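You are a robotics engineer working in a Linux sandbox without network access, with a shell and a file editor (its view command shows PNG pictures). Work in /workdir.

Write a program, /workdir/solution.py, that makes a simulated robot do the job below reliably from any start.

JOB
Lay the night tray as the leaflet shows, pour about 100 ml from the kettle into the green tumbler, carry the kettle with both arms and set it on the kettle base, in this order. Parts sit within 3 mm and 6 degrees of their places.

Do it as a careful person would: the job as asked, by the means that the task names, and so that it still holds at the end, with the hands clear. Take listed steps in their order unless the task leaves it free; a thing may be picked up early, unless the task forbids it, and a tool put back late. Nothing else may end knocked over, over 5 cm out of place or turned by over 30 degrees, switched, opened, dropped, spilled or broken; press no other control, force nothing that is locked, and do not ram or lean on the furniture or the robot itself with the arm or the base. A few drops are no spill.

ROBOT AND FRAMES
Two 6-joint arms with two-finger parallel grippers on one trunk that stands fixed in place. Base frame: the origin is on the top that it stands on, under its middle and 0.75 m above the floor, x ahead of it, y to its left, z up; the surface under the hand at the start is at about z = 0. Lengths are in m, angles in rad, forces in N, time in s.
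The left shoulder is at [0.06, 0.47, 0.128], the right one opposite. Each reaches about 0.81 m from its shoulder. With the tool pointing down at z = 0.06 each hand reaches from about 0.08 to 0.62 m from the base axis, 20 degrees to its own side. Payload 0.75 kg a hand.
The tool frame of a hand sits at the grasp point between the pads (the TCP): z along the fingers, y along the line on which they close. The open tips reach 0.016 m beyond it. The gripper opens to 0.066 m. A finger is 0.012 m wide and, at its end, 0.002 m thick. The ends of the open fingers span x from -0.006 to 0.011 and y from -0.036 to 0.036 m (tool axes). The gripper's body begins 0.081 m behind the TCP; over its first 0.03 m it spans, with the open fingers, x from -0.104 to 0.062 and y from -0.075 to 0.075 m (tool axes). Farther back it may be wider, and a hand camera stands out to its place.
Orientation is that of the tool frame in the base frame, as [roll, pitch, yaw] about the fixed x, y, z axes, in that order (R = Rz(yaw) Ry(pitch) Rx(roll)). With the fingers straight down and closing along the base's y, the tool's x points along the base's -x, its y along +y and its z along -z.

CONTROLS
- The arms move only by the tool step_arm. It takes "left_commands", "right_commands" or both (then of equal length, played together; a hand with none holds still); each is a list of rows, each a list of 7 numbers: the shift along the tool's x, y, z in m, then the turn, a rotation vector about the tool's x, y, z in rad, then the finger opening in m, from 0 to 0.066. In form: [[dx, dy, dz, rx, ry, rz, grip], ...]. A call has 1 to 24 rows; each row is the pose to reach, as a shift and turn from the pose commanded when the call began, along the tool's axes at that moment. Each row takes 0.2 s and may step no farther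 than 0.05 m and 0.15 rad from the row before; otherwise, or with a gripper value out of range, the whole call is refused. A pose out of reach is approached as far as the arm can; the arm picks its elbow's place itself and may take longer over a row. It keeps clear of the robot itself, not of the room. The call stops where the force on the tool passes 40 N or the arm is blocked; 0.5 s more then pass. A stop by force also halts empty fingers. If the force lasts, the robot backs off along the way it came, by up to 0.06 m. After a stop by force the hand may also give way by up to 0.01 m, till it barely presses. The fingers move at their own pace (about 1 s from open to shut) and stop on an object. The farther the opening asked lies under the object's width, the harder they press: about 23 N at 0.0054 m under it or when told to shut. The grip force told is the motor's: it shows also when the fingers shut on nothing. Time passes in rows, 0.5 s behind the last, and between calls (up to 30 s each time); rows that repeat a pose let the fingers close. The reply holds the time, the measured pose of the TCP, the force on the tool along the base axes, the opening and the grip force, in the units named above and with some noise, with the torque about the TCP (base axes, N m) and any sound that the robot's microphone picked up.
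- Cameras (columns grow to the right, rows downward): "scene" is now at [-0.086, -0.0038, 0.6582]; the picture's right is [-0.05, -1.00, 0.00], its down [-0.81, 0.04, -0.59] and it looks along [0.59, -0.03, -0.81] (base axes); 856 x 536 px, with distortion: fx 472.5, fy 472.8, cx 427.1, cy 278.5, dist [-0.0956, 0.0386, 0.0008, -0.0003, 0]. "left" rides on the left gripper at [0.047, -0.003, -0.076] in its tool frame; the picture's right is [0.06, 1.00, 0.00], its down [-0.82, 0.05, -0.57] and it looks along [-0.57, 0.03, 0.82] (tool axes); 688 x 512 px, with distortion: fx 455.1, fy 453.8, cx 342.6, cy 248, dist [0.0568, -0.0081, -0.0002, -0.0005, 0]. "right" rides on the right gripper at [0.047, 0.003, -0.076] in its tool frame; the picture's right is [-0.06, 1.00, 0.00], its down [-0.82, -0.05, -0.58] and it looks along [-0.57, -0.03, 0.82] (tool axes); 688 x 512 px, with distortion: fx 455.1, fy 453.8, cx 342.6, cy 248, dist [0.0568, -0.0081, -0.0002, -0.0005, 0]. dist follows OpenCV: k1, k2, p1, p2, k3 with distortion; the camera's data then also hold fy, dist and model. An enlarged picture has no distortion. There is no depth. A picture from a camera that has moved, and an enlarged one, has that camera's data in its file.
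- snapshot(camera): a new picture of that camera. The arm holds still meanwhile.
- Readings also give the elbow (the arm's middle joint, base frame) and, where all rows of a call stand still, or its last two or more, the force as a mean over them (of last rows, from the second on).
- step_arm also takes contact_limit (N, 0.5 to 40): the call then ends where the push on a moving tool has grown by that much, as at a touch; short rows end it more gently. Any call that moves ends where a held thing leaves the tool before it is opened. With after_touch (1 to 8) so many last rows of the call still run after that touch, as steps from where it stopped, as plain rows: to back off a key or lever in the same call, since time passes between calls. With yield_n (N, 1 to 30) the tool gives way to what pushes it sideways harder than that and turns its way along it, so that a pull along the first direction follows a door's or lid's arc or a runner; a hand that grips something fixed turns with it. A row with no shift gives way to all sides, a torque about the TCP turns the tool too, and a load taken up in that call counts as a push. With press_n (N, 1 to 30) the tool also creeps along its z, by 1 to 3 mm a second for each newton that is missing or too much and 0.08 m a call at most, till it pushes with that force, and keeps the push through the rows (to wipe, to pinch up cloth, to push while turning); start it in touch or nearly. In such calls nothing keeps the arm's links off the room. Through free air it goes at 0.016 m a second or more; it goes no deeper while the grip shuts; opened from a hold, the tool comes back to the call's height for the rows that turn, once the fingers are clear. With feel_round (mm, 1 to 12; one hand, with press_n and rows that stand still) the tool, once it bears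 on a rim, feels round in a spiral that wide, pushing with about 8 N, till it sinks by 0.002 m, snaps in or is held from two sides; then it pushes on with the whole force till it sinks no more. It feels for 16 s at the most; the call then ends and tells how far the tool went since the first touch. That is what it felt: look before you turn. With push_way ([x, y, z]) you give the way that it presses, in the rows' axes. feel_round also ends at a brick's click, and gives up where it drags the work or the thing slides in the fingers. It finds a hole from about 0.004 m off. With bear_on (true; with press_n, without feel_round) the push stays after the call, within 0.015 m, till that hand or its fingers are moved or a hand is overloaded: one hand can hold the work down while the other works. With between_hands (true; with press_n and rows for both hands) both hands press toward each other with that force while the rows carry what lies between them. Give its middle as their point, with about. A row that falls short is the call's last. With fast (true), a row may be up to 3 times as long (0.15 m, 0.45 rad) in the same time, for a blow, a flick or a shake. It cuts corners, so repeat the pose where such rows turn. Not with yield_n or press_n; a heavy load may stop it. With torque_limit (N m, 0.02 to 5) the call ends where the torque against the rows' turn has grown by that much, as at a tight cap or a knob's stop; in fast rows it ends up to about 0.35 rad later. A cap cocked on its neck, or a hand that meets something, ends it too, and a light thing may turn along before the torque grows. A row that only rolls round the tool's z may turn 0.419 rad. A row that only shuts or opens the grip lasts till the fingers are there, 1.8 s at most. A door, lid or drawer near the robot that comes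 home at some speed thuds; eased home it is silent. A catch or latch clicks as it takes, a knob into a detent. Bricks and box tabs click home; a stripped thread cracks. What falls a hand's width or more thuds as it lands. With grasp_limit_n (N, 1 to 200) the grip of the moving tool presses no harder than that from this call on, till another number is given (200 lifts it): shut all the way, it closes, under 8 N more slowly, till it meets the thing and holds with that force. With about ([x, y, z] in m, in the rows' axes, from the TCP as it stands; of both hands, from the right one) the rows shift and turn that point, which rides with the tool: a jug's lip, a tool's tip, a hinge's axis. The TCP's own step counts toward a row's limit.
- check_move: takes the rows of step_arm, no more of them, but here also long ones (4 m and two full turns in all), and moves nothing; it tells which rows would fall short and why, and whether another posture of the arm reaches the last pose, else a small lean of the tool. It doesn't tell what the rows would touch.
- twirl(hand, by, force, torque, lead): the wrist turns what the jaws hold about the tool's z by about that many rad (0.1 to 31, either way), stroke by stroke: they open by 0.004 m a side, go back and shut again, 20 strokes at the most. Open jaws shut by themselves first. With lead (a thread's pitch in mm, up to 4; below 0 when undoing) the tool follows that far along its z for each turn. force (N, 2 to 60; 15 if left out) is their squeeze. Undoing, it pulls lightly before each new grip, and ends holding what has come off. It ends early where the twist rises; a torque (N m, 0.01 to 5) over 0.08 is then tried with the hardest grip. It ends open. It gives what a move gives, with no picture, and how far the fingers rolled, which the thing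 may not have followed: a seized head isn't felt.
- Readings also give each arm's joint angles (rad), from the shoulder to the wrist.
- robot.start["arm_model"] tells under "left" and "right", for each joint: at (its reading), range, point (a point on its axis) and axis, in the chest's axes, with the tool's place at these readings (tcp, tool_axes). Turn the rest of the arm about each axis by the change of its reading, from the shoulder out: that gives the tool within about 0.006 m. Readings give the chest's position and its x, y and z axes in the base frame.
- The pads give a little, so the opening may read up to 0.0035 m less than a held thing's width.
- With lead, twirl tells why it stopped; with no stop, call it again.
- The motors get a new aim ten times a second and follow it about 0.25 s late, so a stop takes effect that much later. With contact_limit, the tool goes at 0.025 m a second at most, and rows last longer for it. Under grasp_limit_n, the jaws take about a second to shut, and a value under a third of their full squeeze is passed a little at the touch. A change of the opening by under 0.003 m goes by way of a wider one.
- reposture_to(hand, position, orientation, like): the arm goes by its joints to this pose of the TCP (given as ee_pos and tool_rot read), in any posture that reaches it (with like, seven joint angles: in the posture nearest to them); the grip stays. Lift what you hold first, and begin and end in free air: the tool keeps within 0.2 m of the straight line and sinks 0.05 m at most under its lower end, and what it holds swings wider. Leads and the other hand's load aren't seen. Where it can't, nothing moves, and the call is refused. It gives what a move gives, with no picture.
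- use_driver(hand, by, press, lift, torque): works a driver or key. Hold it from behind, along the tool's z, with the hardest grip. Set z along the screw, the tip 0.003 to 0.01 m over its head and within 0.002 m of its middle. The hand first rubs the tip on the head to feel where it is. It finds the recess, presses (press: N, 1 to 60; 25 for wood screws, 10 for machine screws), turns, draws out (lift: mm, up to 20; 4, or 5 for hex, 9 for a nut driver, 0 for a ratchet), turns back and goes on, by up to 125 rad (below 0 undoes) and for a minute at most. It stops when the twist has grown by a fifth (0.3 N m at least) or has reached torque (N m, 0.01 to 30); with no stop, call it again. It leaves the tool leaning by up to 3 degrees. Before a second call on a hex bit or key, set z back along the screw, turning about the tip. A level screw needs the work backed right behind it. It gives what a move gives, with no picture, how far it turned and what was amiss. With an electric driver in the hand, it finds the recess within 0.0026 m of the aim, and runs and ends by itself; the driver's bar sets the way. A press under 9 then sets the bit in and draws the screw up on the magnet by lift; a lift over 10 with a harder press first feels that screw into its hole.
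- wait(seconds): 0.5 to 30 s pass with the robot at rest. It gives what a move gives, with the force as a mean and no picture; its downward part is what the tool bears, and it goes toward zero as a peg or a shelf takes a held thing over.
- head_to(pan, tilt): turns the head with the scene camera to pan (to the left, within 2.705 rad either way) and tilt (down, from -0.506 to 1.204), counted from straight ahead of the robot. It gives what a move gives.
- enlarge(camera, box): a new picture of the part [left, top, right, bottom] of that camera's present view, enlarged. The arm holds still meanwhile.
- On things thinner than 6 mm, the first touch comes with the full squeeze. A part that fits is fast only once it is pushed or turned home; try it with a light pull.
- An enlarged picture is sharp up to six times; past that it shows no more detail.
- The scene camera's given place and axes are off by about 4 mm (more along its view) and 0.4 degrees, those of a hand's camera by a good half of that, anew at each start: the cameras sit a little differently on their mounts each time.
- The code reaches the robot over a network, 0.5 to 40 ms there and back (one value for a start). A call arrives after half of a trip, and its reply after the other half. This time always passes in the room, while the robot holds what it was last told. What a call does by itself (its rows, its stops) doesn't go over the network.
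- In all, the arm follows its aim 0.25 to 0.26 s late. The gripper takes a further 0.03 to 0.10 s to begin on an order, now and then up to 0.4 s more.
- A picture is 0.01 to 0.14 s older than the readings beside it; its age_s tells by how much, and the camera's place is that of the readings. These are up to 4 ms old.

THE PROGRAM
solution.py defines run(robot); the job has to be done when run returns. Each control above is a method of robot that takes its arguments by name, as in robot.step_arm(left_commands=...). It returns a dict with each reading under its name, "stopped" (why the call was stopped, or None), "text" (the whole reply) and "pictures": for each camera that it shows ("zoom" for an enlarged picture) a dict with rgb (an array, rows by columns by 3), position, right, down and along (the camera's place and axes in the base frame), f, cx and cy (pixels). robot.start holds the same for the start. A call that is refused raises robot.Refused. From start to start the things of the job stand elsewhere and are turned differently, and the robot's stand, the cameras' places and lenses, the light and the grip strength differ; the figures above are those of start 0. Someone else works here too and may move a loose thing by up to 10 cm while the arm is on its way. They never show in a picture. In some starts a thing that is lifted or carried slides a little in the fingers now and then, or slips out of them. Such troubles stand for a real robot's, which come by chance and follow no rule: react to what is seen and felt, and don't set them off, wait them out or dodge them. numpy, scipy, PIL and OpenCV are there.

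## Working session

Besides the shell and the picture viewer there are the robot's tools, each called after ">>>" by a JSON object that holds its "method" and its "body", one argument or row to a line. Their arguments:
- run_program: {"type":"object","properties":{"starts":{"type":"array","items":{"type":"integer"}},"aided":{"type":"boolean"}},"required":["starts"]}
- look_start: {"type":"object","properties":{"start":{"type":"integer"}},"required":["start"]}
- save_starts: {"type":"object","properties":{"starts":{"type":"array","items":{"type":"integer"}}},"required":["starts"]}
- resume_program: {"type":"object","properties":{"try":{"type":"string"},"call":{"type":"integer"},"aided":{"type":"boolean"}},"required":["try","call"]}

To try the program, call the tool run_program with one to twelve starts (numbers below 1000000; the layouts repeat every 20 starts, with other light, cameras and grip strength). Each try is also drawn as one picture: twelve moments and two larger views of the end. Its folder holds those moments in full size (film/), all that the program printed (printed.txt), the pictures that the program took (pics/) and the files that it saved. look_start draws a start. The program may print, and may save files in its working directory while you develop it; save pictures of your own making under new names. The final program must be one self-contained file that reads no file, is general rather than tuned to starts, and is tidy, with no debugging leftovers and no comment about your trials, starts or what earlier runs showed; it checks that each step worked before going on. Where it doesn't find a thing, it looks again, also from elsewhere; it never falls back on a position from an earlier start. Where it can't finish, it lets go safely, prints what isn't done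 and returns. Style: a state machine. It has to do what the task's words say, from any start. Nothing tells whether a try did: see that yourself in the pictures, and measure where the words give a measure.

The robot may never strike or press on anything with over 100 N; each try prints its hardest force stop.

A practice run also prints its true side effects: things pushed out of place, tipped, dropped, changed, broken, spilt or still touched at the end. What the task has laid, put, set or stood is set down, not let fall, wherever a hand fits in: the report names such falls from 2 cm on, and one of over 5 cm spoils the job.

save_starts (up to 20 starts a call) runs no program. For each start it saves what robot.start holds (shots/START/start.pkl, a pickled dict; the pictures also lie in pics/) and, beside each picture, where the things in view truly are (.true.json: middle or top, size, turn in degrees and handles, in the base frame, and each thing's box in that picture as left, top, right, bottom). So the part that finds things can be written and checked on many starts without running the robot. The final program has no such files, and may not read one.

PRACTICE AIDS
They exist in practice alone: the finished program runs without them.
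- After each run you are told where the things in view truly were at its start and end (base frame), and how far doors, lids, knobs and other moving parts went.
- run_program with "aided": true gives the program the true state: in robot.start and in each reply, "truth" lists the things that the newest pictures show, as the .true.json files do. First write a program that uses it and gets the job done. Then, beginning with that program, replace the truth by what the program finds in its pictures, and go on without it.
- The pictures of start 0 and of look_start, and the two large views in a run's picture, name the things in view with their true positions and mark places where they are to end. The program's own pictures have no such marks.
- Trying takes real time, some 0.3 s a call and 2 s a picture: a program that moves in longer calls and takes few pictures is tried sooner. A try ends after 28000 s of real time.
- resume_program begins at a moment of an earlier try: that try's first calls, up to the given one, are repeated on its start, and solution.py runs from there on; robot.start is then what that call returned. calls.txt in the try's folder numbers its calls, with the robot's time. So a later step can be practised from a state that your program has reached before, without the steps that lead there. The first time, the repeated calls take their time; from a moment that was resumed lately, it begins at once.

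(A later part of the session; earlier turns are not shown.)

```bash
cd /workdir && cat src/e_things.py src/f_eyes.py
```

```text
# ---------------------------------------------------------------------------------- the things

RACK = shift(mm(85, 40, 8))


def yaws(last, step, first=0):
    return spin(Z, np.arange(first, last, step) * DEG)


def combined(first, second):
    return (np.array(first)[:, None] @ np.array(second)[None]).reshape(-1, 4, 4)


def grasp(height, pitch, yaw, aside=0):
    """A tool pose in a part's frame: from above, closing along y, and pitched about that line."""
    return spin(Z, yaw * DEG) @ frame(mm(aside, 0, height), -Z, Y) @ spin(Y, pitch * DEG)


class Thing:
    """Something to be found; its stances are the ways it may be turned.

    Its coats are (lowest height in mm, tint, spread), from the bottom up. A tint is log(red / green),
    log(blue / green) and log(green), counted from the desk's."""

    looseness = ([0.006, 0.006, 0.001], [0.002, 0.002, 0.06])  # how far a fit may move and turn it

    def __init__(self, name, shape, solids, coats, stances, is_flat=False):
        self.name, self.shape, self.body, self.stances, self.is_flat = name, shape, solids, stances, is_flat
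        self.coat_heights, self.tints, self.spreads = map(np.array, zip(*coats))
        self.points = np.vstack([solid.points(0.02) for solid in solids])
        self.pose = None

    def solids(self):
        return [] if self.pose is None else [solid.at(self.pose) for solid in self.body]

    def middle(self):
        return placed(self.pose, self.shape.middle)

    def likeness(self, tints, coat):
        return np.exp(-0.5 * norm((tints - self.tints[coat]) / self.spreads[coat]) ** 2)

    def resting(self, spot, stances):
        """Poses on the desk with the middle over a spot."""
        return shift((spot - placed(stances, self.shape.middle)) * [1, 1, 0]) @ stances


class Part(Thing):
    """A thing that belongs on the tray.

    place: its pose on the tray; turns: the turns that leave it the same; grasps: (cost, tool pose);
    tip: the rotation vector that lowers one corner into its recess."""

    def __init__(self, name, shape, solid, coats, stances, place, turns, grasps, tip):
        super().__init__(name, shape, [solid], coats, stances)
        self.place, self.turns, self.tip = shift(mm(*place)), turns, np.array(tip) * DEG
        self.grasp_costs, self.grasps = map(np.array, zip(*grasps))
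        self.is_round, self.can_stand = solid.is_round, solid.high[1] > 0.005
        self.looseness = ([0.004, 0.004, 0.0005], 0.05) if self.can_stand else ([0.004, 0.004, 1e-5], 0.02)

    def resting(self, spot, stances):
        """Poses with the middle over a spot and the lowest point at the spot's height."""
        poses = super().resting(spot, stances)
        poses[:, 2, 3] += spot[2] - placed(poses, self.shape.points)[..., 2].min(1)
        return poses

    def either_way(self, pose):
        """The pose, and for a part that lies on its side also the one with its ends changed over."""
        is_lying = abs(pose[2, 2]) < 0.6
        return about(placed(pose, self.shape.middle), yaws(360, 180 if is_lying else 360)) @ pose

    def width(self, grasp):
        """What the fingers close on."""
        return norm(2 * self.body[0].high[:2] * grasp[..., :2, 1])

    def opening(self, grasp):
        return np.minimum(self.width(grasp) + 0.017, OPEN)

    def distrust(self, grasp):
        """Makes a grasp that has led to trouble dearer than its like."""
        self.grasp_costs = self.grasp_costs + is_near(self.grasps, grasp, 0.01, 8 * DEG)

    def half(self, side, pose):
        """This part at a pose, with only the grasps toward one end (side 1 or -1)."""
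        half, chosen = copy.copy(self), side * self.grasps[:, 0, 3] > 0.01
        half.pose, half.grasps, half.grasp_costs = pose, self.grasps[chosen], self.grasp_costs[chosen]
        return half

    def ways_in(self, seat):
        """For each corner, poses that lead into a recess: tipped above it, that corner dipped in, then against
        the walls, upright, and pressed home."""
        ways = []
        for tip in self.tip * [(1, 1, 0), (-1, -1, 0), (1, -1, 0), (-1, 1, 0)]:
            toward = unit(np.cross(tip, Z)) if self.is_round else np.sign(np.cross(tip, Z))
            tipped, upright = about(toward * self.body[0].high, spin(tip)), np.eye(4)
            steps = (-2.5, 18, tipped), (-2.5, 6.3, tipped), (2, 6.3, tipped), (1.6, 4, upright), (0.6, -2.5, upright)
            ways.append([seat @ shift((aside * toward + rise * Z) * MM) @ pose for aside, rise, pose in steps])
        return np.array(ways)

    @staticmethod
    def wiggle(seat):
        """Poses that work a part home which has caught in its recess."""
        steps = [(0.002 * way, angle) for way in circle(4) for angle in (2.5, 2.5, -2.5, -2.5)] + [(0 * X, 0)]
        return np.array([seat @ shift(aside - 0.001 * Z) @ spin(Z, angle * DEG) for aside, angle in steps])


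def is_near(pose, other, distance=0.0027, angle=5.5 * DEG):
    way = untwist(inverse(other) @ pose)
    return (norm(way[..., :3]) < distance) & (norm(way[..., 3:]) < angle)


def pitched(height, pitches, cost=0.0, yaw=0):
    """Grasps at one height, pitched either way."""
    return [(cost, grasp(height, pitch, yaw)) for pitch in sorted({*pitches, *-np.array(pitches)})]


def make_things():
    """The leaflet, the board, the tray, the kettle, and the parts in the leaflet's order."""
    level = [np.eye(4)]
    leaning = level + [spin(way, angle * DEG) for angle, count in ((11, 6), (22, 10)) for way in circle(count)]
    fallen, inverted = [spin(Y, math.pi / 2)], [spin(Y, math.pi)]
    round_stances = np.concatenate([leaning, combined(yaws(360, 15), fallen), inverted])
    tin_stances = np.concatenate([combined(leaning + inverted, yaws(90, 10)), combined(yaws(360, 10), fallen)])
    rocked = level + [spin(axis, sign * angle * DEG) for axis, angle in ((X, 18), (Y, 11)) for sign in (-1, 1)]
    holder_stances = np.concatenate([combined(yaws(180, 9), rocked + inverted),
                                     combined(yaws(360, 10), [spin(X, math.pi / 2)] + fallen)])
    steep, flat = range(0, 61, 10), range(45, 151, 15)
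    card_grasps = [pair for yaw in (0, 180) for pair in pitched(46, steep[:4], 0.8, yaw) + pitched(46, range(40, 71, 10), 0, yaw)]
    card_grasps += [(0.5, grasp(46, -side * pitch, yaw, 19 * side))
                    for yaw in (0, 180) for side in (-1, 1) for pitch in range(30, 71, 10)]
    leaves = [block(420, 60, 0, 301, y=30).at(shift(mm(0, -98, 0)) @ spin(X, -28.4 * DEG)), block(420, 76, 0, 240, y=58)]
    kettle_solids = [drum(84, 0, 85), drum(76, 85, 130), drum(68, 130, 170), drum(58, 170, 201),
                     block(30, 30, 150, 185, x=-63), block(75, 40, 165, 205, x=85), block(30, 36, 30, 180, x=118)]
    honey = (0.3, -0.7, -0.25), (0.11, 0.3, 0.45)
    return [
        Thing("leaflet", LEAFLET_SHAPE, leaves, [(0, (-0.11, 0.22, 0.85), (0.06, 0.08, 0.3))], yaws(-50, 4, -130)),
        Thing("board", BOARD_SHAPE, [block(270, 150, 0, 8), block(84, 18, 0, 22, 85, 40)],
              [(0, (-0.38, 0.41, 0.4), (0.08, 0.08, 0.4))], yaws(0, 4, -180), True),
        Thing("tray", TRAY_SHAPE, [block(250, 120, 0, 15)], [(0, (0.07, -0.2, 0.67), (0.06, 0.09, 0.3))],
              yaws(360, 4), True),
        Thing("kettle", KETTLE_SHAPE, kettle_solids, [(0, (-0.03, 0.0, -1.2), (0.12, 0.25, 0.6))], yaws(360, 10)),
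        Part("card holder", HOLDER_SHAPE, block(60, 24, 0, 30), [(0, (0.33, -0.1, -0.35), (0.11, 0.18, 0.6))],
             holder_stances, (50, -35, 5), yaws(360, 180),
             pitched(30, steep[:5]) + pitched(20, flat, 0.3) + pitched(17, flat, 1.0, 90), (-9, 4, 0)),
        Part("card", CARD_SHAPE, block(70, 2, 0, 60), [(0, (-0.15, 0.27, 0.45), (0.05, 0.07, 0.35))],
             yaws(-30, 5, -150), (50, -35, 18.6), yaws(360, 360),
             card_grasps, (0, 0, 0)),
        Part("tin", TIN_SHAPE, block(45, 45, 0, 62),
             [(0, (0.02, -0.75, 0.2), (0.07, 0.22, 0.5)), (52, (-0.12, 0.24, 0.85), (0.06, 0.12, 0.45))],
             tin_stances, (8, 24, 5), yaws(360, 90),
             pitched(46, steep) + pitched(34, flat, 0.2) + pitched(17, flat[1:6], 1.0), (-5, 5, 0)),
        Part("honey jar", JAR_SHAPE, drum(20, 0, 45), [(0, *honey), (36, (0.04, -0.45, 0.6), (0.07, 0.16, 0.5))],
             round_stances, (85, 26, 5), yaws(360, 15),
             pitched(34, steep) + pitched(25, flat, 0.3) + pitched(14, flat[2:5], 1.0), (0, 8, 0)),
        Part("tumbler", TUMBLER_SHAPE, drum(28.5, 0, 110), [(0, (-0.4, -0.12, -0.05), (0.13, 0.17, 0.5))],
             round_stances, (-75, 0, 5), yaws(360, 15),
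             pitched(88, steep[:5]) + pitched(62, flat, 0.3) + pitched(28, flat[3:], 0.6), (0, 7, 0))]

# ---------------------------------------------------------------------------------- looking

GOOD_FIT, SURE_FIT, SURE_WORTH = 0.4, 0.65, 0.31
DESK = np.array([(x, y, 0.0) for x in np.arange(0.0, 0.63, 0.008) for y in np.arange(-0.5, 0.38, 0.008)])


class Eyes:
    """Takes pictures, and finds things in them."""

    def __init__(self, rig, things):
        self.rig, self.things = rig, things
        self.scene_error = np.eye(4)

    def look(self, arm=None, box=None):
        """A view from the head or from an arm's hand, or an enlarged part of it."""
        robot, camera = self.rig.robot, arm.side if arm else "scene"
        reply = robot.enlarge(camera=camera, box=box) if box else robot.snapshot(camera=camera)
        view = View(reply["pictures"]["zoom" if box else camera], arm)
        if arm:
            arm.refine(view.pose @ inverse(arm.mount))
            view.pose = arm.camera(arm.q)
        else:
            view.pose = view.pose @ self.scene_error
        for other in self.rig.arms:
            for points in other.hulls()[:2 if other is arm else None]:
                view.hide(points, 0.002 if other is arm else 0.004)
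        return view

    def overview(self, arm=None):
        """A view that knows the desk's tint."""
        view = self.look(arm)
        pixels = view.project(DESK[(np.abs(DESK[:, :2] - [0.32, 0]) < [0.22, 0.4]).all(1)])
        view.desk_tint = np.median(view.tints(pixels[None, view.in_sight(pixels)])[0], 0)
        return view

    def zoom(self, view, middle, radius):
        size = np.array(view.hidden.shape[::-1])
        half = size * np.clip(radius / view.grain(middle) / size[1], 1 / 12, 1 / 2)
        centre = np.clip(view.project(middle), half, size - half)
        enlarged = self.look(view.arm, np.rint(np.r_[centre - half, centre + half]).astype(int).tolist())
        enlarged.desk_tint = view.desk_tint
        return enlarged

    def others(self, thing):
        return [solid for other in self.things if other is not thing for solid in other.solids()]

    def clear_view(self, views, thing, pose):
        """Hides what stands before a thing at this pose; gives the height up to which it is sunk in something."""
        middle, others = placed(pose, thing.shape.middle), self.others(thing)
        for view in views:
            view.hidden, eye = view.robot.copy(), origin(view.pose)
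            for solid in others:
                corners = solid.points()
                if corners[:, 2].max() > 0.025 and (thing.is_flat or norm(corners.mean(0) - eye) < norm(middle - eye)):
                    view.hide(corners)
        foot = origin(pose) + 0.006 * Z
        return max([-1.0] + [solid.points()[:, 2].max() + 0.001 for solid in others if solid.distance(foot) < 0])

    def match(self, thing, guess, views, spread, reaches=(0.004, 0.003, 0.002, 0.001), axes=np.eye(4), retries=0):
        """The fit of a thing near a guess; retries get it past edges that only nearly fit."""
        fit = functools.partial(Match, thing.shape, guess, views, spread, reaches, self.clear_view(views, thing, guess), axes)
        found, random = fit(), np.random.default_rng(0)
        for _ in range(retries):
            found = max(found, fit(found.jolted(random)), key=Match.merit)
        return found

    def match_near(self, thing, view, spot, reach, tries=8):
        """The best fit of a thing that rests within reach of a spot."""
        poses = thing.resting(spot * [1, 1, 0] + 0.004 * Z, thing.stances)
        guesses = search(view, thing.shape, poses, reach, self.clear_view([view], thing, poses[0]))
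        return self.best_of(thing, view, guesses[:tries])

    def best_of(self, thing, view, guesses, retries=0):
        """The best fit from any of the guesses, judged by edges and colours."""
        fits = []
        for guess in guesses:
            if isinstance(thing, Part):
                found = self.match(thing, guess, [view], ([0.005, 0.005, 0.002], 0.12), retries=retries)
                found.pose = self.come_to_rest(thing, found.pose, view)
            else:
                found = self.match(thing, guess, [view], thing.looseness, (0.012, 0.006, 0.003, 0.0015))
            found.worth = found.quality * (0.3 + self.colour_fit(thing, view, found.pose))
            fits.append(found)
        return max(fits, key=lambda found: found.worth)

    def measure(self, thing, view, spot):
        """Like match_near, and tries whether a part rather leans a little, or lies the other way round."""
        found = self.match_near(thing, view, spot, 0.025)
        if isinstance(thing, Part) and found.quality > 0.7 * GOOD_FIT:
            nudges = about(thing.shape.middle, spin([0 * X, X, -X, Y, -Y], 9 * DEG))
            found = self.best_of(thing, view, combined(thing.either_way(found.pose), nudges), 6)
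        return found

    @staticmethod
    def colour_fit(thing, view, pose):
        """How well the colours at a pose suit a thing (0 to 1)."""
        outside = thing.points + 0.005 * unit(placed(inverse(pose), origin(view.pose)) - thing.points)
        points = thing.points[clearance(outside[:, None], thing.body) > 0.001]
        pixels = view.project(placed(pose, 0.88 * points + 0.12 * thing.shape.middle))
        coats = np.searchsorted(thing.coat_heights[1:] * MM, points[:, 2])
        seen = view.in_sight(pixels)
        return thing.likeness(view.tints(pixels[None])[0], coats) @ seen / (seen.sum() + 1)

    def come_to_rest(self, part, pose, view):
        """One view leaves the distance open: slides a part along the line of sight until something bears it."""
        ray = placed(pose, part.shape.middle) - origin(view.pose)
        rises = np.arange(20) * MM - placed(pose, part.shape.points)[:, 2].min()
        poses = shift(np.outer(rises / ray[2], ray)) @ pose
        floors = [thing.solids()[0] for thing in self.things if thing.is_flat and thing.pose is not None]
        first = (clearance(placed(poses, part.shape.points), floors) > -0.002).argmax()
        return poses[first + 2 * (first > 0)]

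    def confirm(self, thing, view):
        """The fit of a thing that still is where it was last seen, else None."""
        if thing.pose is None:
            return None
        found = self.match(thing, thing.pose, [view], thing.looseness, (0.004, 0.002, 0.001))
        return found if found.quality > GOOD_FIT and is_near(found.pose, thing.pose, 0.005, 7 * DEG) else None

    def match_seated(self, part, seat, view):
        """The fit of a part that sits in its recess; a card may have slid along its slot."""
        if part.can_stand:
            return self.match(part, seat, [view], (0.0005, 0.012), (0.002, 0.001))
        guesses = [seat @ shift(mm(x, 0, 0)) @ spin(X, angle * DEG) for x in range(-15, 16, 3) for angle in (-4, -2, 0, 2, 4)]
        spread = [0.002, 0.0007, 0.0003], [0.015, 0.005, 0.005]
        return max((self.match(part, guess, [view], spread, (0.002, 0.001), seat) for guess in guesses),
                   key=lambda found: found.quality)

    def likely_spots(self, thing, view, coat, count=6):
        """The free spots on the desk over which one of a thing's colours shows most."""
        height, width = view.robot.shape
        alike = thing.likeness(view.tints(np.dstack(np.meshgrid(range(width), range(height)))), coat) * (view.robot == 0)
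        eye, spots = origin(view.pose), DESK + thing.shape.middle[2] * Z
        alike = cv2.GaussianBlur(alike, (0, 0), 0.3 * thing.shape.size * view.focal[0] / eye[2])
        pixels = view.project(spots)
        u, v = np.rint(pixels).astype(int).clip(0, [width - 1, height - 1]).T
        view.hidden = view.robot
        sight_lines = spots[:, None] + unit(eye - spots)[:, None] * np.arange(0, 0.25, 0.04)[:, None]
        scores = alike[v, u] * view.in_sight(pixels) * (clearance(sight_lines, self.others(thing) + TRUNK[2:]) > 0)
        scores[clearance(DESK[:, None] + 0.012 * Z, self.others(thing)) < 0.002] *= 0.3
        found = []
        while len(found) < count and scores.max() > 0.02:
            found.append(DESK[scores.argmax()])
            scores[norm(DESK - found[-1]) < thing.shape.size] = 0
        return found

    def candidates(self, thing, view):
        """Places where the view seems to show a thing, the likeliest first."""
        spots = [spot for coat in range(len(thing.tints)) for spot in self.likely_spots(thing, view, coat)]
        fits = [self.match_near(thing, view, spot, 0.7 * thing.shape.size, 4) for spot in spots]
        middles = []
        for found in sorted(fits, key=lambda found: -found.worth):
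            middle = placed(found.pose, thing.shape.middle)
            if all(norm(middle - other) > 0.02 for other in middles):
                middles.append(middle)
        return middles[:3]

    def find(self, thing, view):
        """Measures a thing in enlarged pictures: first where it was, then wherever the view seems to show it."""
        radius, best = thing.shape.size + 0.025, None
        if thing.pose is not None:
            best = self.confirm(thing, self.zoom(view, thing.middle(), radius))
        if not best:
            last, thing.pose, fits = [] if thing.pose is None else [thing.middle()], None, []
            for middle in last + self.candidates(thing, view):
                fits.append(self.measure(thing, self.zoom(view, middle, radius), middle))
                if fits[-1].worth > SURE_WORTH:
                    break
            best = max((found for found in fits if found.quality > GOOD_FIT), key=lambda found: found.worth, default=None)
        if best:
            thing.pose = best.pose
        return best

    def level_head(self, tray, view):
        """Corrects the head's camera so that the tray lies flat on the desk."""
        view = self.zoom(view, tray.middle(), tray.shape.size + 0.025)
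        seen = self.match(tray, tray.pose, [view], (0.01, 0.02), (0.005, 0.003, 0.0015, 0.001)).pose
        tray.pose = standing(seen)
        self.scene_error = self.scene_error @ inverse(view.pose) @ tray.pose @ inverse(seen) @ view.pose

    def match_from_afar(self, tray, view):
        """The fit of the tray in the picture of a hand that may be centimetres from where it is read."""
        guesses = about(tray.middle(), yaws(7, 3, -6)) @ tray.pose
        guesses = [tray.pose] + search(view, tray.shape, guesses, 0.05, self.clear_view([view], tray, tray.pose))[:3]
        fits = [self.match(tray, guess, [view], (0.02, 0.06), (0.016, 0.01, 0.006, 0.003, 0.002, 0.001)) for guess in guesses]
        return max(fits, key=lambda found: found.quality)

    def match_resting(self, part, guess, view, play, retries=12):
        """The fit of a part in a hand's picture. A card is seen edge on: only its height tells how far off it is."""
        spread = ([play, play, 0.5 * play], 0.06) if part.can_stand else ([play, play, 1e-5], [0.05, 1e-4, 0.04])
        return self.match(part, guess, [view], spread, axes=spin(Z, heading(guess[:3, 0])), retries=retries)

    def match_before_hand(self, part, view, head):
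        """The fit of a part that the hand is about to take; the head could not well tell how far off it is."""
        poses = part.either_way(part.pose) if len(part.tints) == 1 else [part.pose]
        sight = unit(part.middle() - origin(head.pose)) * [1, 1, part.can_stand]
        guesses = [*combined(shift(np.outer(mm(0, 7, -7), sight)), poses),
                   *search(view, part.shape, poses, 0.012, self.clear_view([view], part, part.pose))]
        return max((self.match_resting(part, guess, view, 0.004) for guess in guesses), key=lambda found:
                   found.quality - 5 * norm(placed(found.pose, part.shape.middle) - part.middle()))

    def match_held(self, part, arm, views):
        """The fit of a part between the fingers, where it may have slid down or swung."""
        tool = axes = arm.tool()
        spread, swings = ([0.004, 0.001, 0.004], [0.015, 0.08, 0.015]), (0, -8, 8, -17, 17, -28, 28, -42, 42)
        if not part.can_stand:  # the fingers hide a card from the head, and the hand sees only how far it has sunk
            views, axes, spread, swings = views[:1], part.pose, ([1e-5, 0.0005, 0.003], [0.005, 1e-4, 0.005]), (0,)
        found = self.match(part, part.pose, views, spread, axes=axes, retries=8)
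        if found.quality < SURE_FIT + 0.05:
            guesses = [shift(mm(0, 0, -drop)) @ about(origin(tool), spin(tool[:3, 1], angle * DEG)) @ part.pose
                       for angle in swings for drop in (0, 5, 10, 15, 21, -5)]
            guesses.sort(key=lambda guess: -self.match(part, guess, views, spread, (0.004,), axes).quality)
            other = max((self.match(part, guess, views, spread, axes=axes, retries=4) for guess in guesses[:6]),
                        key=lambda other: other.quality)
            if other.quality > found.quality + 0.06 and other.seen > 0.7 * found.seen:
                found = other
        return found
```

```bash
cd /workdir && cat src/g_planner.py src/h_calibration.py src/j_water.py
```

```text
# ---------------------------------------------------------------------------------- planning

BACK_OFF, LIFT = 0.055, 0.04
STAGE_COST, EASY = 1.5, 3.0
ROLLS = np.array([0, -12, 12, -24, 24]) * DEG  # a part that is pinched this much askew rights itself
# The sides and the back of the desk hold the room's own things; hands and arms keep out of there.
CLUTTER = [Solid(mm(150, -900, 0), mm(700, -360, 81)), Solid(mm(450, -900, 0), mm(700, -570, 215)),
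           Solid(mm(310, 250, 0), mm(700, 900, 102)), Solid(mm(310, 350, 0), mm(700, 900, 210)),
           Solid(mm(620, -900, 0), mm(900, 900, 900))]
FREE_DESK = np.array([(x, y, 0) for x in np.arange(0.1, 0.41, 0.025) for y in np.arange(-0.28, 0.21, 0.025)])
DETOURS = np.array([(aside, inward, up) for up in (0, 0.03, 0.07, 0.12, 0.19, 0.28)
                    for aside, inward in ((0, 0), (0, 0.06), (0, 0.13), (0.07, 0.02), (-0.07, 0.02))][1:])

MEETING_POSES = shift([(x, y, 0.1) for x in (0.25, 0.32) for y in (-0.08, 0, 0.08)]) @ spin(Z, -math.pi / 2)

Move = collections.namedtuple("Move", "cost arm start grasp roll goal is_final")


def hand_down(arm, x, side, z, pitch=0):
    return arm.solve(frame(np.array([x, -side * arm.sign, z]), -Z, Y) @ spin(Y, pitch * DEG))[0]


def parked(arm):
    return hand_down(arm, 0.22, 0.38, 0.33)


class Planner:
    """Chooses grasps and ways that keep clear of all that is known to be there."""

    def __init__(self, rig, things):
        self.rig, self.things = rig, things

    def obstacles(self, arm=None, leave_out=()):
        solids = [solid for thing in self.things if thing not in leave_out for solid in thing.solids()]
        return solids + TRUNK + [solid for other in self.rig.arms if arm and other is not arm for solid in other.solids()]

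    def route(self, arm, goal, held=None):
        """Postures that lead to a goal by the joints: straight if that is free, else by way of others."""
        tips = finger_points(arm.width)
        if held:
            tips = np.vstack([tips, placed(inverse(arm.tool()) @ held.pose, held.points)])
        solids = self.obstacles(arm, [held]) + CLUTTER[-1:]
        nodes = [arm.aim, goal, parked(arm)]
        for tool in arm.tool(np.array(nodes[:2])):
            inward = frame(np.zeros(3), Z, (origin(arm.shoulder) - origin(tool)) * [1, 1, 0])
            q, room = arm.solve(shift(turned(inward, DETOURS)) @ tool)
            nodes += list(q[room > 0])
        nodes = np.array(nodes)
        tcps, gaps = origin(arm.tool(nodes)), arm.gaps(nodes, tips, solids, CLUTTER)
        lengths = np.abs(nodes[:, None] - nodes).max(-1) + 3 * norm(tcps[:, None] - tcps) + 0.15

        @functools.cache
        def least_gap(a, b):
            share = np.linspace(0, 1, 2 + int(lengths[a, b] / 0.06))[:, None]
            return arm.gaps(nodes[a] + share * (nodes[b] - nodes[a]), tips, solids, CLUTTER).min()

        for margin in (0.045, 0.025, 0.012, 0.005):
            needs = np.minimum(margin, np.r_[gaps[:2] - 0.003, np.full(len(nodes) - 2, margin)])
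            open_legs = lengths * np.outer(gaps > needs, gaps > needs)
            for _ in range(250):
                onward = dijkstra(open_legs, indices=1, return_predecessors=True)[1]
                if onward[0] < 0:
                    break
                way = [0]
                while way[-1] != 1:
                    way.append(onward[way[-1]])
                legs = sorted(zip(way, way[1:]), key=lambda leg: gaps[list(leg)].min())
                closed = next(((a, b) for a, b in legs if least_gap(a, b) < min(needs[a], needs[b])), None)
                if not closed:
                    return nodes[way[1:]]
                open_legs[closed] = open_legs[closed[::-1]] = 0
        raise Trouble(f"no free way for the {arm.side} arm")

    @staticmethod
    def costs(arm, part, poses, grasps, solids, rolls=(0.0,)):
        """How awkward it is to take or leave a part with each grasp, as [pose or roll, turn, grasp]."""
        tools = np.array(poses)[:, None, None] @ part.turns[:, None] @ grasps @ spin(X, rolls)[:, None, None]
        costs = np.full(tools.shape[:3], np.inf)
        chosen = (tools[..., 2, 2] < -0.2) & (np.abs(tools[..., 2, 1]) < (0.45 if len(poses) == 1 else 0.1))
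        tools = tools[chosen]
        q, room = arm.solve(np.array([tools, tools @ shift(-0.4 * BACK_OFF * Z), tools @ shift(-BACK_OFF * Z),
                                      shift(LIFT * Z) @ tools]))
        room = np.minimum(room.min(0), 0.6 - np.abs(q - q[0]).max((0, 2)))
        chosen[chosen], tools, q, room = room > 0, tools[room > 0], q[:, room > 0], room[room > 0]
        if len(tools):
            tips = np.array([finger_points(opening) for opening in part.opening(grasps)])[chosen.nonzero()[2]]
            gaps = arm.gaps(q, tips, solids, CLUTTER).min(0)
            cost = (0.06 / (room + 0.05) + 0.004 / gaps + 2.5 * (1 + tools[:, 2, 2]) + 4 * tools[:, 2, 1] ** 2
                    + 0.03 * q[0, :, 5] ** 2 + 0.4 * (clearance(placed(tools, tips), CLUTTER) < 0))
            costs[chosen] = np.where(gaps > 0.0015, cost, np.inf)
        return costs

    @staticmethod
    def stages(part, solids):
        """Poses on free spots of the desk where a part can be left and taken anew."""
        gaps = np.minimum(clearance(FREE_DESK[:, None] + 0.004 * Z, solids + CLUTTER) - part.shape.size, 0.05)
        spots = []
        while len(spots) < 8 and gaps.max() > 0.012:
            spots.append(FREE_DESK[(gaps - 0.1 * norm(FREE_DESK - [0.25, 0, 0])).argmax()])
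            gaps[norm(FREE_DESK - spots[-1]) < 0.08] = -1
        stances = yaws(360 / len(part.turns), 30)
        if lean(part.pose) > 45 * DEG:
            stances = np.concatenate([stances, combined(yaws(360, 45), [spin(X, math.pi / 2)])])
        return [pose for spot in spots for pose in part.resting(spot, stances)]

    def next_move(self, part, seat, others):
        """The part and its next move; or, if others hem it in, one of them and its move out of the way."""
        move = self.move(part, seat)
        crowds = (crowd for count in (1, 2, 3) for crowd in itertools.combinations(others, count))
        for crowd in () if move else crowds:
            if self.move(part, seat, leave_out=crowd):
                moves = [(other, self.move(other, None)) for other in crowd]
                if any(move for _, move in moves):
                    return min((pair for pair in moves if pair[1]), key=lambda pair: pair[1].cost)
        return part, move

    def move(self, part, seat, held=None, leave_out=()):
        """The next move toward a part's seat (with no seat: out of the way), or None.

        held is (arm, grasp) once the part is in a hand."""
        solids = {arm: self.obstacles(arm, [part, *leave_out]) for arm in self.rig.arms}
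        seats = [] if seat is None else [seat]
        move = self.best_move(part, seats, [], held, solids)
        if (not move or move.cost > EASY) and part.can_stand:
            move = self.best_move(part, seats, self.stages(part, self.obstacles(None, [part])), held, solids)
        elif seats and not move:
            move = self.pass_on(part, seat, held, solids)
        return move

    def pass_on(self, card, seat, held, solids):
        """The move by which one hand brings the card to where the other can take it over, or None."""
        plans = []
        for giver, pose in itertools.product(held[:1] if held else self.rig.arms, MEETING_POSES):
            giving = self.best_move(card.half(giver.sign, card.pose), [], [pose], held, {giver: solids[giver]})
            taking = self.take_over(card, pose, seat, giver)
            if giving and taking and giver.sign * giving.grasp[0, 3] > 0.01:
                plans.append(giving._replace(cost=giving.cost + STAGE_COST + taking.cost))
        return min(plans, key=lambda move: move.cost, default=None)

    def take_over(self, card, pose, seat, giver):
        """The other hand's move from the card's free half to its seat, or None."""
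        taker = self.rig.other(giver)
        return self.best_move(card.half(taker.sign, pose), [seat], [], None, {taker: self.obstacles(None, [card])})

    def best_move(self, part, seats, stages, held, solids):
        """The first move of the cheapest way to a seat; solids holds the obstacles for each arm that may help."""
        goals, best = seats + stages, None
        if not goals:
            return None
        tables = {arm: self.costs(arm, part, goals, part.grasps, solids[arm]) for arm in solids}
        table = np.hstack([costs.min(1) + part.grasp_costs / 2 for costs in tables.values()])
        to_come = np.r_[np.zeros(len(seats)), np.full(len(stages), np.inf if seats else 0.0)]
        for _ in range(2):
            to_come = np.minimum(to_come, STAGE_COST + (table + (table + to_come[:, None]).min(0)).min(1))
        for arm in held[:1] if held else solids:
            if held:
                grasps, taking, to_come = held[1][None], np.zeros((1, 1, 1)), np.minimum(to_come, 50)
                leaving = self.costs(arm, part, goals, grasps, solids[arm])
            else:
                grasps, leaving, rolls = part.grasps, tables[arm], ROLLS if part.can_stand else ROLLS[:1]
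                taking = self.costs(arm, part, [part.pose], grasps, solids[arm], rolls)
                taking += part.grasp_costs + 14 * rolls[:, None, None] ** 2
            total = taking.min((0, 1)) + leaving + to_come[:, None, None]
            goal, turn, chosen = np.unravel_index(total.argmin(), total.shape)
            roll, first_turn = np.unravel_index(taking[..., chosen].argmin(), taking.shape[:2])
            if total.min() < (best.cost if best else np.inf):
                best = Move(total.min(), arm, part.pose @ part.turns[first_turn], grasps[chosen], spin(X, ROLLS[roll]),
                            goals[goal] @ part.turns[turn], goal < len(seats))
        return best

# ---------------------------------------------------------------------------------- calibrating

ERROR_SPREADS = np.r_[np.full(6, 0.03), np.full(3, 0.007), np.full(3, 0.008), 0.002, 0.002, 0.004, np.full(3, 0.004)]
SIGHT_NOISE = np.r_[np.full(3, 0.0003), np.full(3, 0.0015)]


def camera_slopes(arm, q, point):
    """How a point that rides with the hand's camera shifts and turns with each of the arm's errors."""
    back = inverse(arm.camera(q))
    motions = [about(-point, arm.camera(q, arm.errors + 1e-5 * nudge) @ back) for nudge in np.eye(18)]
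    return np.stack([untwist(motion) / 1e-5 for motion in motions], -1)


def viewpoints(arm, planner, point, count=6):
    """Postures from which pictures of a point tell the most about an arm's errors."""
    random = np.random.default_rng(0)
    ways = unit(random.normal(0, 0.55, (2500, 3)) * [1, 1, 0] - Z)
    cameras = frame(point - ways * random.uniform(0.2, 0.36, (2500, 1)), ways, random.normal(size=(2500, 3)) * [1, 1, 0])
    q, room = arm.solve(cameras @ spin(X, -0.2) @ inverse(arm.mount))
    q = q[(room > 0.12) & (arm.tool(q)[:, 2, 2] < -0.4)][:400]
    solids = planner.obstacles(arm) + CLUTTER
    sight_lines = point + (origin(arm.camera(q)) - point)[:, None] * np.linspace(0.2, 1, 12)[:, None]
    q = q[(arm.gaps(q, finger_points(OPEN), solids) > 0.06) & (clearance(sight_lines, solids) > 0.015)]
    if len(q) < count:
        raise Trouble(f"the {arm.side} hand cannot get a view of the tray")
    slopes = camera_slopes(arm, q, point) / SIGHT_NOISE[:, None]
    gains, known, chosen = np.swapaxes(slopes, 1, 2) @ slopes, np.diag(ERROR_SPREADS ** -2.0), [arm.aim]
    for _ in range(count):
        best = (np.linalg.slogdet(known + gains)[1] - 0.15 * np.abs(q - chosen[-1]).max(1)).argmax()
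        known = known + gains[best]
        chosen.append(q[best])
    return chosen[1:]


def fit_errors(arm, sightings, point):
    """Sets an arm's errors from sightings: (joint readings, true pose of the camera, information).

    Gives the largest miss that is left."""
    q, cameras, information = map(np.array, zip(*sightings))
    weights = np.linalg.inv(np.linalg.inv(information + np.eye(6)) + np.diag(SIGHT_NOISE ** 2))
    prior = np.diag(ERROR_SPREADS ** -2.0)
    for _ in range(5):
        slopes, misses = camera_slopes(arm, q, point), untwist(about(-point, cameras @ inverse(arm.camera(q))))
        weighted = np.swapaxes(slopes, 1, 2) @ weights
        arm.errors = arm.errors + np.linalg.solve(
            (weighted @ slopes).sum(0) + prior, (weighted @ misses[..., None]).sum(0)[:, 0] - prior @ arm.errors)
    return norm(misses[:, :3]).max()

# ---------------------------------------------------------------------------------- the water

WANTED_ML, LEAST_ML = 100, 88
FLOOR, BORE = 0.01, ([0, 0.11], [0.0232, 0.0266])  # inside the tumbler: its floor, and radius by height
LEVELS = np.arange(-45, 95) * MM  # the first water shows at the near side of the floor, as if it were lower
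NO_WATER = LEVELS[0]


def millilitres(level):
    return max(0.0, math.pi * np.interp((FLOOR + level) / 2, *BORE) ** 2 * (level - FLOOR) * 1e6)


class Gauge:
    """Reads the water's level from the head: water makes the green tumbler bluer, up to its surface's far edge."""

    def __init__(self, eyes, overview, tumbler, kettle, level):
        self.eyes, self.overview, self.tumbler, self.kettle = eyes, overview, tumbler, kettle
        angles = heading(origin(tumbler.pose) - origin(overview.pose)) + np.linspace(-45, 45, 41) * DEG
        arc = np.stack([np.cos(angles), np.sin(angles), 0 * angles], -1)
        self.points = origin(tumbler.pose) + np.interp(LEVELS, *BORE)[:, None, None] * arc + LEVELS[:, None, None] * Z
        self.level_before, self.before = level, None

    def blueness(self):
        """A new picture's blueness on the far wall, as [level, place]; NaN where the wall is hidden."""
        view = self.eyes.zoom(self.overview, self.tumbler.middle(), 0.07)
        view.hide(placed(self.kettle.pose, KETTLE_POINTS))
        pixels = view.project(self.points)
        _, green, blue = np.moveaxis(np.log(view.sample(pixels, 2.0) + 4), -1, 0)
        return np.where(view.in_sight(pixels.reshape(-1, 2)).reshape(green.shape), blue - green, np.nan)

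    @staticmethod
    def shows_flow(first, second):
        """Whether two pictures with the kettle at rest differ as only running water makes them."""
        change = np.abs(second - first)[np.isfinite(second - first)]
        if change.size < 0.3 * first.size:
            raise Trouble("the tumbler is out of the head's sight")
        return (change > max(0.085, 16 * np.quantile(change, 0.25))).sum() > 15

    def level(self, blueness):
        """The height up to which most of the wall has become bluer; the narrow stream is left out."""
        wet = np.nan_to_num(np.clip((blueness - self.before) / 0.06, 0, 1) - 0.45, nan=-0.05)
        wet = median_filter(wet, (1, 11)).mean(1)
        above = LEVELS >= self.level_before
        return LEVELS[above][np.cumsum(wet[above]).argmax()]
```

```bash
cd /workdir && cat src/i_kettle.py
```

```text
# ---------------------------------------------------------------------------------- carrying the kettle

KETTLE_MIDDLE, KETTLE_WEIGHT, RIM = mm(3, 0, 80), 10.5, mm(0, 0, 110)
KETTLE_POINTS = np.vstack([circle(24) * np.interp(z, *np.array(KETTLE_WALL).T[1::-1]) * MM + z * MM * Z
                           for z in np.linspace(15, 189, 10)] + [SPOUT, mm(-66, 0, 162), mm(0, 0, 15), mm(122, 0, 60)])
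# Places on the handle, and the way that it runs there. The left hand takes the top, the right one the lower part.
HANDLE_PLACES = {"left": [(mm(68, 0, 188), X)],
                 "right": [(mm(118, 0, 100), unit(mm(-12, 0, -99))), (mm(113, 0, 80), unit(mm(-33, 0, -94)))]}
# For each hand: swings about the handle and pitches (degrees), and the share of the tilt that its pads let pass.
GRIP_CHOICES = {"left": (range(-10, 11, 10), range(-50, 11, 10), np.arange(0, 0.7, 0.15)),
                "right": (range(-40, 41, 10), range(-50, 11, 10), np.arange(0.15, 1.0, 0.15))}
MOST_TORQUE = 16.0  # that a shoulder can still lift
STRIDES = mm(14, 16, 28, 50, 40, 50)  # how far each joint goes in a row

# A stage of the course is the kettle's tilt in degrees; the stages below 0 lift it straight off its base.
ON_BASE, LIFTED, READY, LAST_POUR = -10, 0, 40, 84
STAGES = np.r_[2 * ON_BASE, LIFTED:LAST_POUR + 1:4]


class Course:
    """The kettle's way from its base until it pours into a tumbler, as low as the things on the desk allow."""

    def __init__(self, rest, rim, turn, solids):
        self.turn = turn
        share = np.clip(STAGES / READY, 0, 1)
        share -= 0.1 * np.sin(2 * math.pi * share)
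        facing = spin(Z, turn * share) @ turning(rest)
        poses = facing @ spin(Y, -np.maximum(STAGES, 0) * DEG)
        poured = shift(rim + 0.008 * facing[:, :3, 0]) @ poses @ shift(-SPOUT)
        start, ready = placed(rest, KETTLE_MIDDLE), placed(poured[STAGES == READY][0], KETTLE_MIDDLE)
        carried = shift(start + share[:, None] * (ready - start) * [1, 1, 0]) @ poses @ shift(-KETTLE_MIDDLE)
        poses = np.where(STAGES[:, None, None] < READY, carried, poured)
        rises = np.arange(0.022, 0.2, 0.004)
        points = placed(shift(rises[:, None, None] * Z) @ poses, KETTLE_POINTS)
        is_free = (clearance(points, solids, most=0.03) > 0.02) & (points[..., 2].min(-1) > 0.03)
        heights = poses[:, 2, 3] + np.where(is_free, 0, rises[:, None]).max(0) + 0.004
        heights = np.maximum(heights, poses[:, 2, 3] + rises[0])
        middles = heights + turned(poses, KETTLE_MIDDLE)[:, 2]
        is_carried = STAGES <= READY
        eased = (middles[is_carried] - 0.005 * np.abs(STAGES[:, None] - STAGES[is_carried])).max(1)
        poses[2:, 2, 3] = (heights + np.maximum(eased - middles, 0))[2:]
        poses[:2] = shift([-0.025 * Z, 0.025 * Z]) @ rest
        self.knots = poses @ shift(KETTLE_MIDDLE)

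    def pose(self, stage):
        place = np.asarray(np.interp(stage, STAGES, np.arange(len(STAGES))))
        k = np.minimum(place.astype(int), len(STAGES) - 2)
        way = untwist(inverse(self.knots[k]) @ self.knots[k + 1])
        return self.knots[k] @ twist((place - k)[..., None] * way) @ shift(-KETTLE_MIDDLE)


def pivoted(grip, pivot, stage):
    """A hand's pose on the kettle. The pads let the handle pivot, so the hand need not tilt all the way."""
    return grip @ spin(Y, pivot * np.maximum(stage, 0) * DEG)


def hand_loads(kettle, upper, lower):
    """What the kettle puts on two points of its handle."""
    span, weight = turned(kettle, lower - upper), -KETTLE_WEIGHT * Z
    moment = np.cross(turned(kettle, KETTLE_MIDDLE - upper), weight)
    on_lower = (np.cross(moment, span) + 0.5 * dot(weight, span)[..., None] * span) / dot(span, span)[..., None]
    return weight - on_lower, on_lower


def handle_grips(side, kettle):
    """The grips that a hand can have without touching more than the handle: poses, pivots and costs."""
    rows = []
    for (point, along), swing, pitch, pivot, flip in itertools.product(HANDLE_PLACES[side], *GRIP_CHOICES[side], (0, 1)):
        across = turned(spin(along, swing * DEG), Y)
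        pose = frame(point, np.cross(across, along), across) @ spin(Y, pitch * DEG) @ spin(Z, math.pi * flip)
        rows.append((pose, -pivot if flip else pivot, 0.8 * pivot + (swing / 35) ** 2 + 10 * point[2]))
    poses, pivots, costs = map(np.array, zip(*rows))
    held = pivoted(poses, pivots, np.array([[0], [READY], [LAST_POUR]]))
    is_clear = ((clearance(placed(held, finger_points(0.045)), kettle.body[:-2]) > -0.003)
                & (clearance(placed(held, HAND_POINTS), kettle.body) > 0.008)).all(0)
    return poses[is_clear], pivots[is_clear], costs[is_clear]


def best_grips(arm, grips, course, load, solids, sight):
    """The few grips with which an arm follows a course best, as (cost, pose, pivot, tool poses)."""
    poses, pivots, costs = grips
    stages = np.r_[ON_BASE, ON_BASE, STAGES[2::2]]
    tools = course.pose(stages) @ pivoted(poses[:, None], pivots[:, None], stages)
    tools[:, 0] = tools[:, 0] @ shift(-0.045 * Z)
    q, room = arm.solve(tools)
    room = np.minimum(room.min(1), 0.8 - np.abs(np.diff(q, axis=1)).max((1, 2)))
    chosen = np.flatnonzero(room > 0)
    torques = arm.torques(q[chosen], load(course.pose(stages)))[..., 1]
    spare = MOST_TORQUE - torques[:, stages > READY].max(1)
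    costs = costs[chosen] + 0.06 / (room[chosen] + 0.03) + 5 * np.exp(-1.2 * spare) + 0.5 * torques[:, 1]
    found = []
    for cost, k in sorted(zip(costs[spare > 0], chosen[spare > 0]))[:40]:
        gap = arm.gaps(q[k], finger_points(OPEN), solids).min()
        view = arm.gaps(q[k, stages > 60], finger_points(OPEN), [sight]).min()
        if gap > 0.008 and view > 0:
            found.append((cost + 0.015 / gap - 60 * min(view, 0.015), poses[k], pivots[k], tools[k]))
    return sorted(found, key=lambda grip: grip[0])[:8]


def plan_pour(rig, kettle, rest, tumbler, solids, eye):
    """The best course from the kettle's rest, and pair of grips, that leave the head a view of the water."""
    rim, water = placed(tumbler.pose, RIM), placed(tumbler.pose, RIM / 2)
    sight = drum(12, 30, 400).at(frame(water, eye - water, Y))
    grips, plans = [handle_grips(arm.side, kettle) for arm in rig.arms], []
    upper, lower = HANDLE_PLACES["left"][0][0], HANDLE_PLACES["right"][-1][0]
    for turn in np.arange(-30, 61, 10) * DEG:
        course = Course(rest, rim, turn, solids)
        view = clearance(placed(course.pose(np.arange(64, LAST_POUR, 6)), KETTLE_POINTS), [sight], most=0.02).min()
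        if view < 0 or clearance(placed(course.pose(np.arange(2, LAST_POUR, 2)), KETTLE_POINTS), solids).min() < 0.012:
            continue
        lefts, rights = (best_grips(arm, grips[k], course, lambda poses: hand_loads(poses, upper, lower)[k], solids, sight)
                         for k, arm in enumerate(rig.arms))
        for left, right in itertools.product(lefts, rights):
            apart = clearance(placed(inverse(left[3]) @ right[3], np.vstack([finger_points(OPEN), HAND_POINTS])), HAND_HULL)
            if apart.min() > 0.012:
                plans.append((left[0] + right[0] - 40 * view + 0.3 * abs(turn), course, left[1:3], right[1:3]))
    if not plans:
        raise Trouble("no way to pour with both hands")
    return min(plans, key=lambda plan: plan[0])[1:]


class Carrier:
    """Moves the kettle along its course with both hands, and keeps the soft arms from sagging under it."""

    def __init__(self, rig, course, *grips):
        self.rig, self.course = rig, course
        self.grips, self.pivots = map(np.array, zip(*grips))
        self.offsets = np.zeros((2, 3))
        self.stage = LIFTED
        self.astray = np.eye(4)  # leads from the course to the kettle, until that has been brought onto it

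    def pose(self, stage):
        return self.astray @ self.course.pose(stage)

    def tools(self, stage):
        return self.pose(stage) @ pivoted(self.grips, self.pivots, stage)

    def postures(self, stage):
        tools = shift(self.offsets) @ self.tools(stage)
        return np.array([arm.solve(tool)[0] for arm, tool in zip(self.rig.arms, tools)])

    def free_arms(self):
        return [arm for arm in self.rig.arms if arm.grip > 0 or not 0.02 < arm.width < 0.05]

    def move(self, stage, share=1.0, gain=0.6):
        """Goes to a stage, bearing this share of the weight, and learns from where the hands come to rest."""
        count = 1 + int((np.abs(self.postures(stage) - self.postures(self.stage)) / STRIDES).max())
        path = np.array([self.postures(step) for step in np.linspace(self.stage, stage, count + 1)[1:]])
        for arm, load in zip(self.rig.arms, hand_loads(self.pose(stage), *origin(self.grips))):
            arm.load = share * load
        self.stage = stage
        self.rig.play(dict(zip(self.rig.arms, np.swapaxes(path, 0, 1))))
        if self.free_arms():
            raise Trouble("a hand has lost the kettle")
        self.offsets = (self.offsets + gain * self.misses()).clip(-0.02, 0.02)

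    def travel(self, stage):
        for step in np.linspace(self.stage, stage, 2 + int(abs(stage - self.stage) / 5))[1:]:
            self.move(step)

    def find_stage(self):
        """After a stop: takes the stage that is nearest to where the hands are."""
        hands = [origin(arm.tool()) for arm in self.rig.arms]
        self.astray = np.eye(4)
        self.stage = min(range(ON_BASE, LAST_POUR), key=lambda stage: norm(origin(self.tools(stage)) - hands).sum())

    def swings(self):
        """The poses that the kettle may have swung to about the one hand that still holds it."""
        arm = self.rig.other(*self.free_arms())
        turns = combined(combined(yaws(31, 10, -30), spin(X, np.array([-10, 0, 10]) * DEG)),
                         spin(Y, -np.arange(0, 100, 6) * DEG))
        facing = turning(levelled(self.pose(min(self.stage, READY))))
        return shift(origin(arm.tool())) @ facing @ turns @ shift(-origin(self.grips[self.rig.arms.index(arm)]))

    def meet(self, kettle):
        """Takes the kettle to be at this pose, beside the nearest stage of the course."""
        stages = np.arange(LIFTED, LAST_POUR)
        ways = placed(self.course.pose(stages), KETTLE_POINTS) - placed(kettle, KETTLE_POINTS)
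        self.stage = stages[norm(ways[..., :2]).mean(1).argmin()]
        self.astray = kettle @ inverse(self.course.pose(self.stage))

    def take_up(self, kettle):
        """Takes over the weight of the kettle where it stands or hangs, lifts it and brings it onto the course."""
        self.meet(kettle)
        self.grips[:, :3, 3] = placed(inverse(kettle), [origin(arm.tool()) for arm in self.rig.arms])
        self.offsets = np.zeros((2, 3))
        goal, lifts = self.course.pose(self.stage), shift(np.outer(mm(2.5, 6, 12.5, 20, 25), Z)) @ kettle
        count = 1 + int(norm(placed(goal, KETTLE_POINTS) - placed(lifts[-1], KETTLE_POINTS)).max() / 0.012)
        for k, pose in enumerate([*lifts, *between(lifts[-1], goal, count)]):
            self.astray = pose @ inverse(goal)
            self.move(self.stage, min(0.4 * (k + 1), 1), 0.4)

    def misses(self):
        """How far each hand is from its place, without the part that only stretches the handle."""
        wanted = origin(self.tools(self.stage))
        misses = wanted - [origin(arm.tool()) for arm in self.rig.arms]
        along = unit(wanted[1] - wanted[0])
        return misses - np.outer([-0.5, 0.5], along * ((misses[1] - misses[0]) @ along))

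    def felt(self):
        """The kettle's pose as the hands tell it."""
        wanted = origin(self.tools(self.stage))
        hands = wanted - self.misses()
        swing = np.cross(unit(wanted[1] - wanted[0]), unit(hands[1] - hands[0]))
        return shift(hands.mean(0)) @ spin(swing) @ shift(-wanted.mean(0)) @ self.pose(self.stage)

    def correct(self, seen):
        """Moves the grips to where the kettle has slid in them, and turns them as it takes to right it."""
        places = placed(inverse(seen) @ self.felt(), origin(self.grips))
        self.grips = inverse(seen) @ self.pose(self.stage) @ self.grips
        self.grips[:, :3, 3] = places
```

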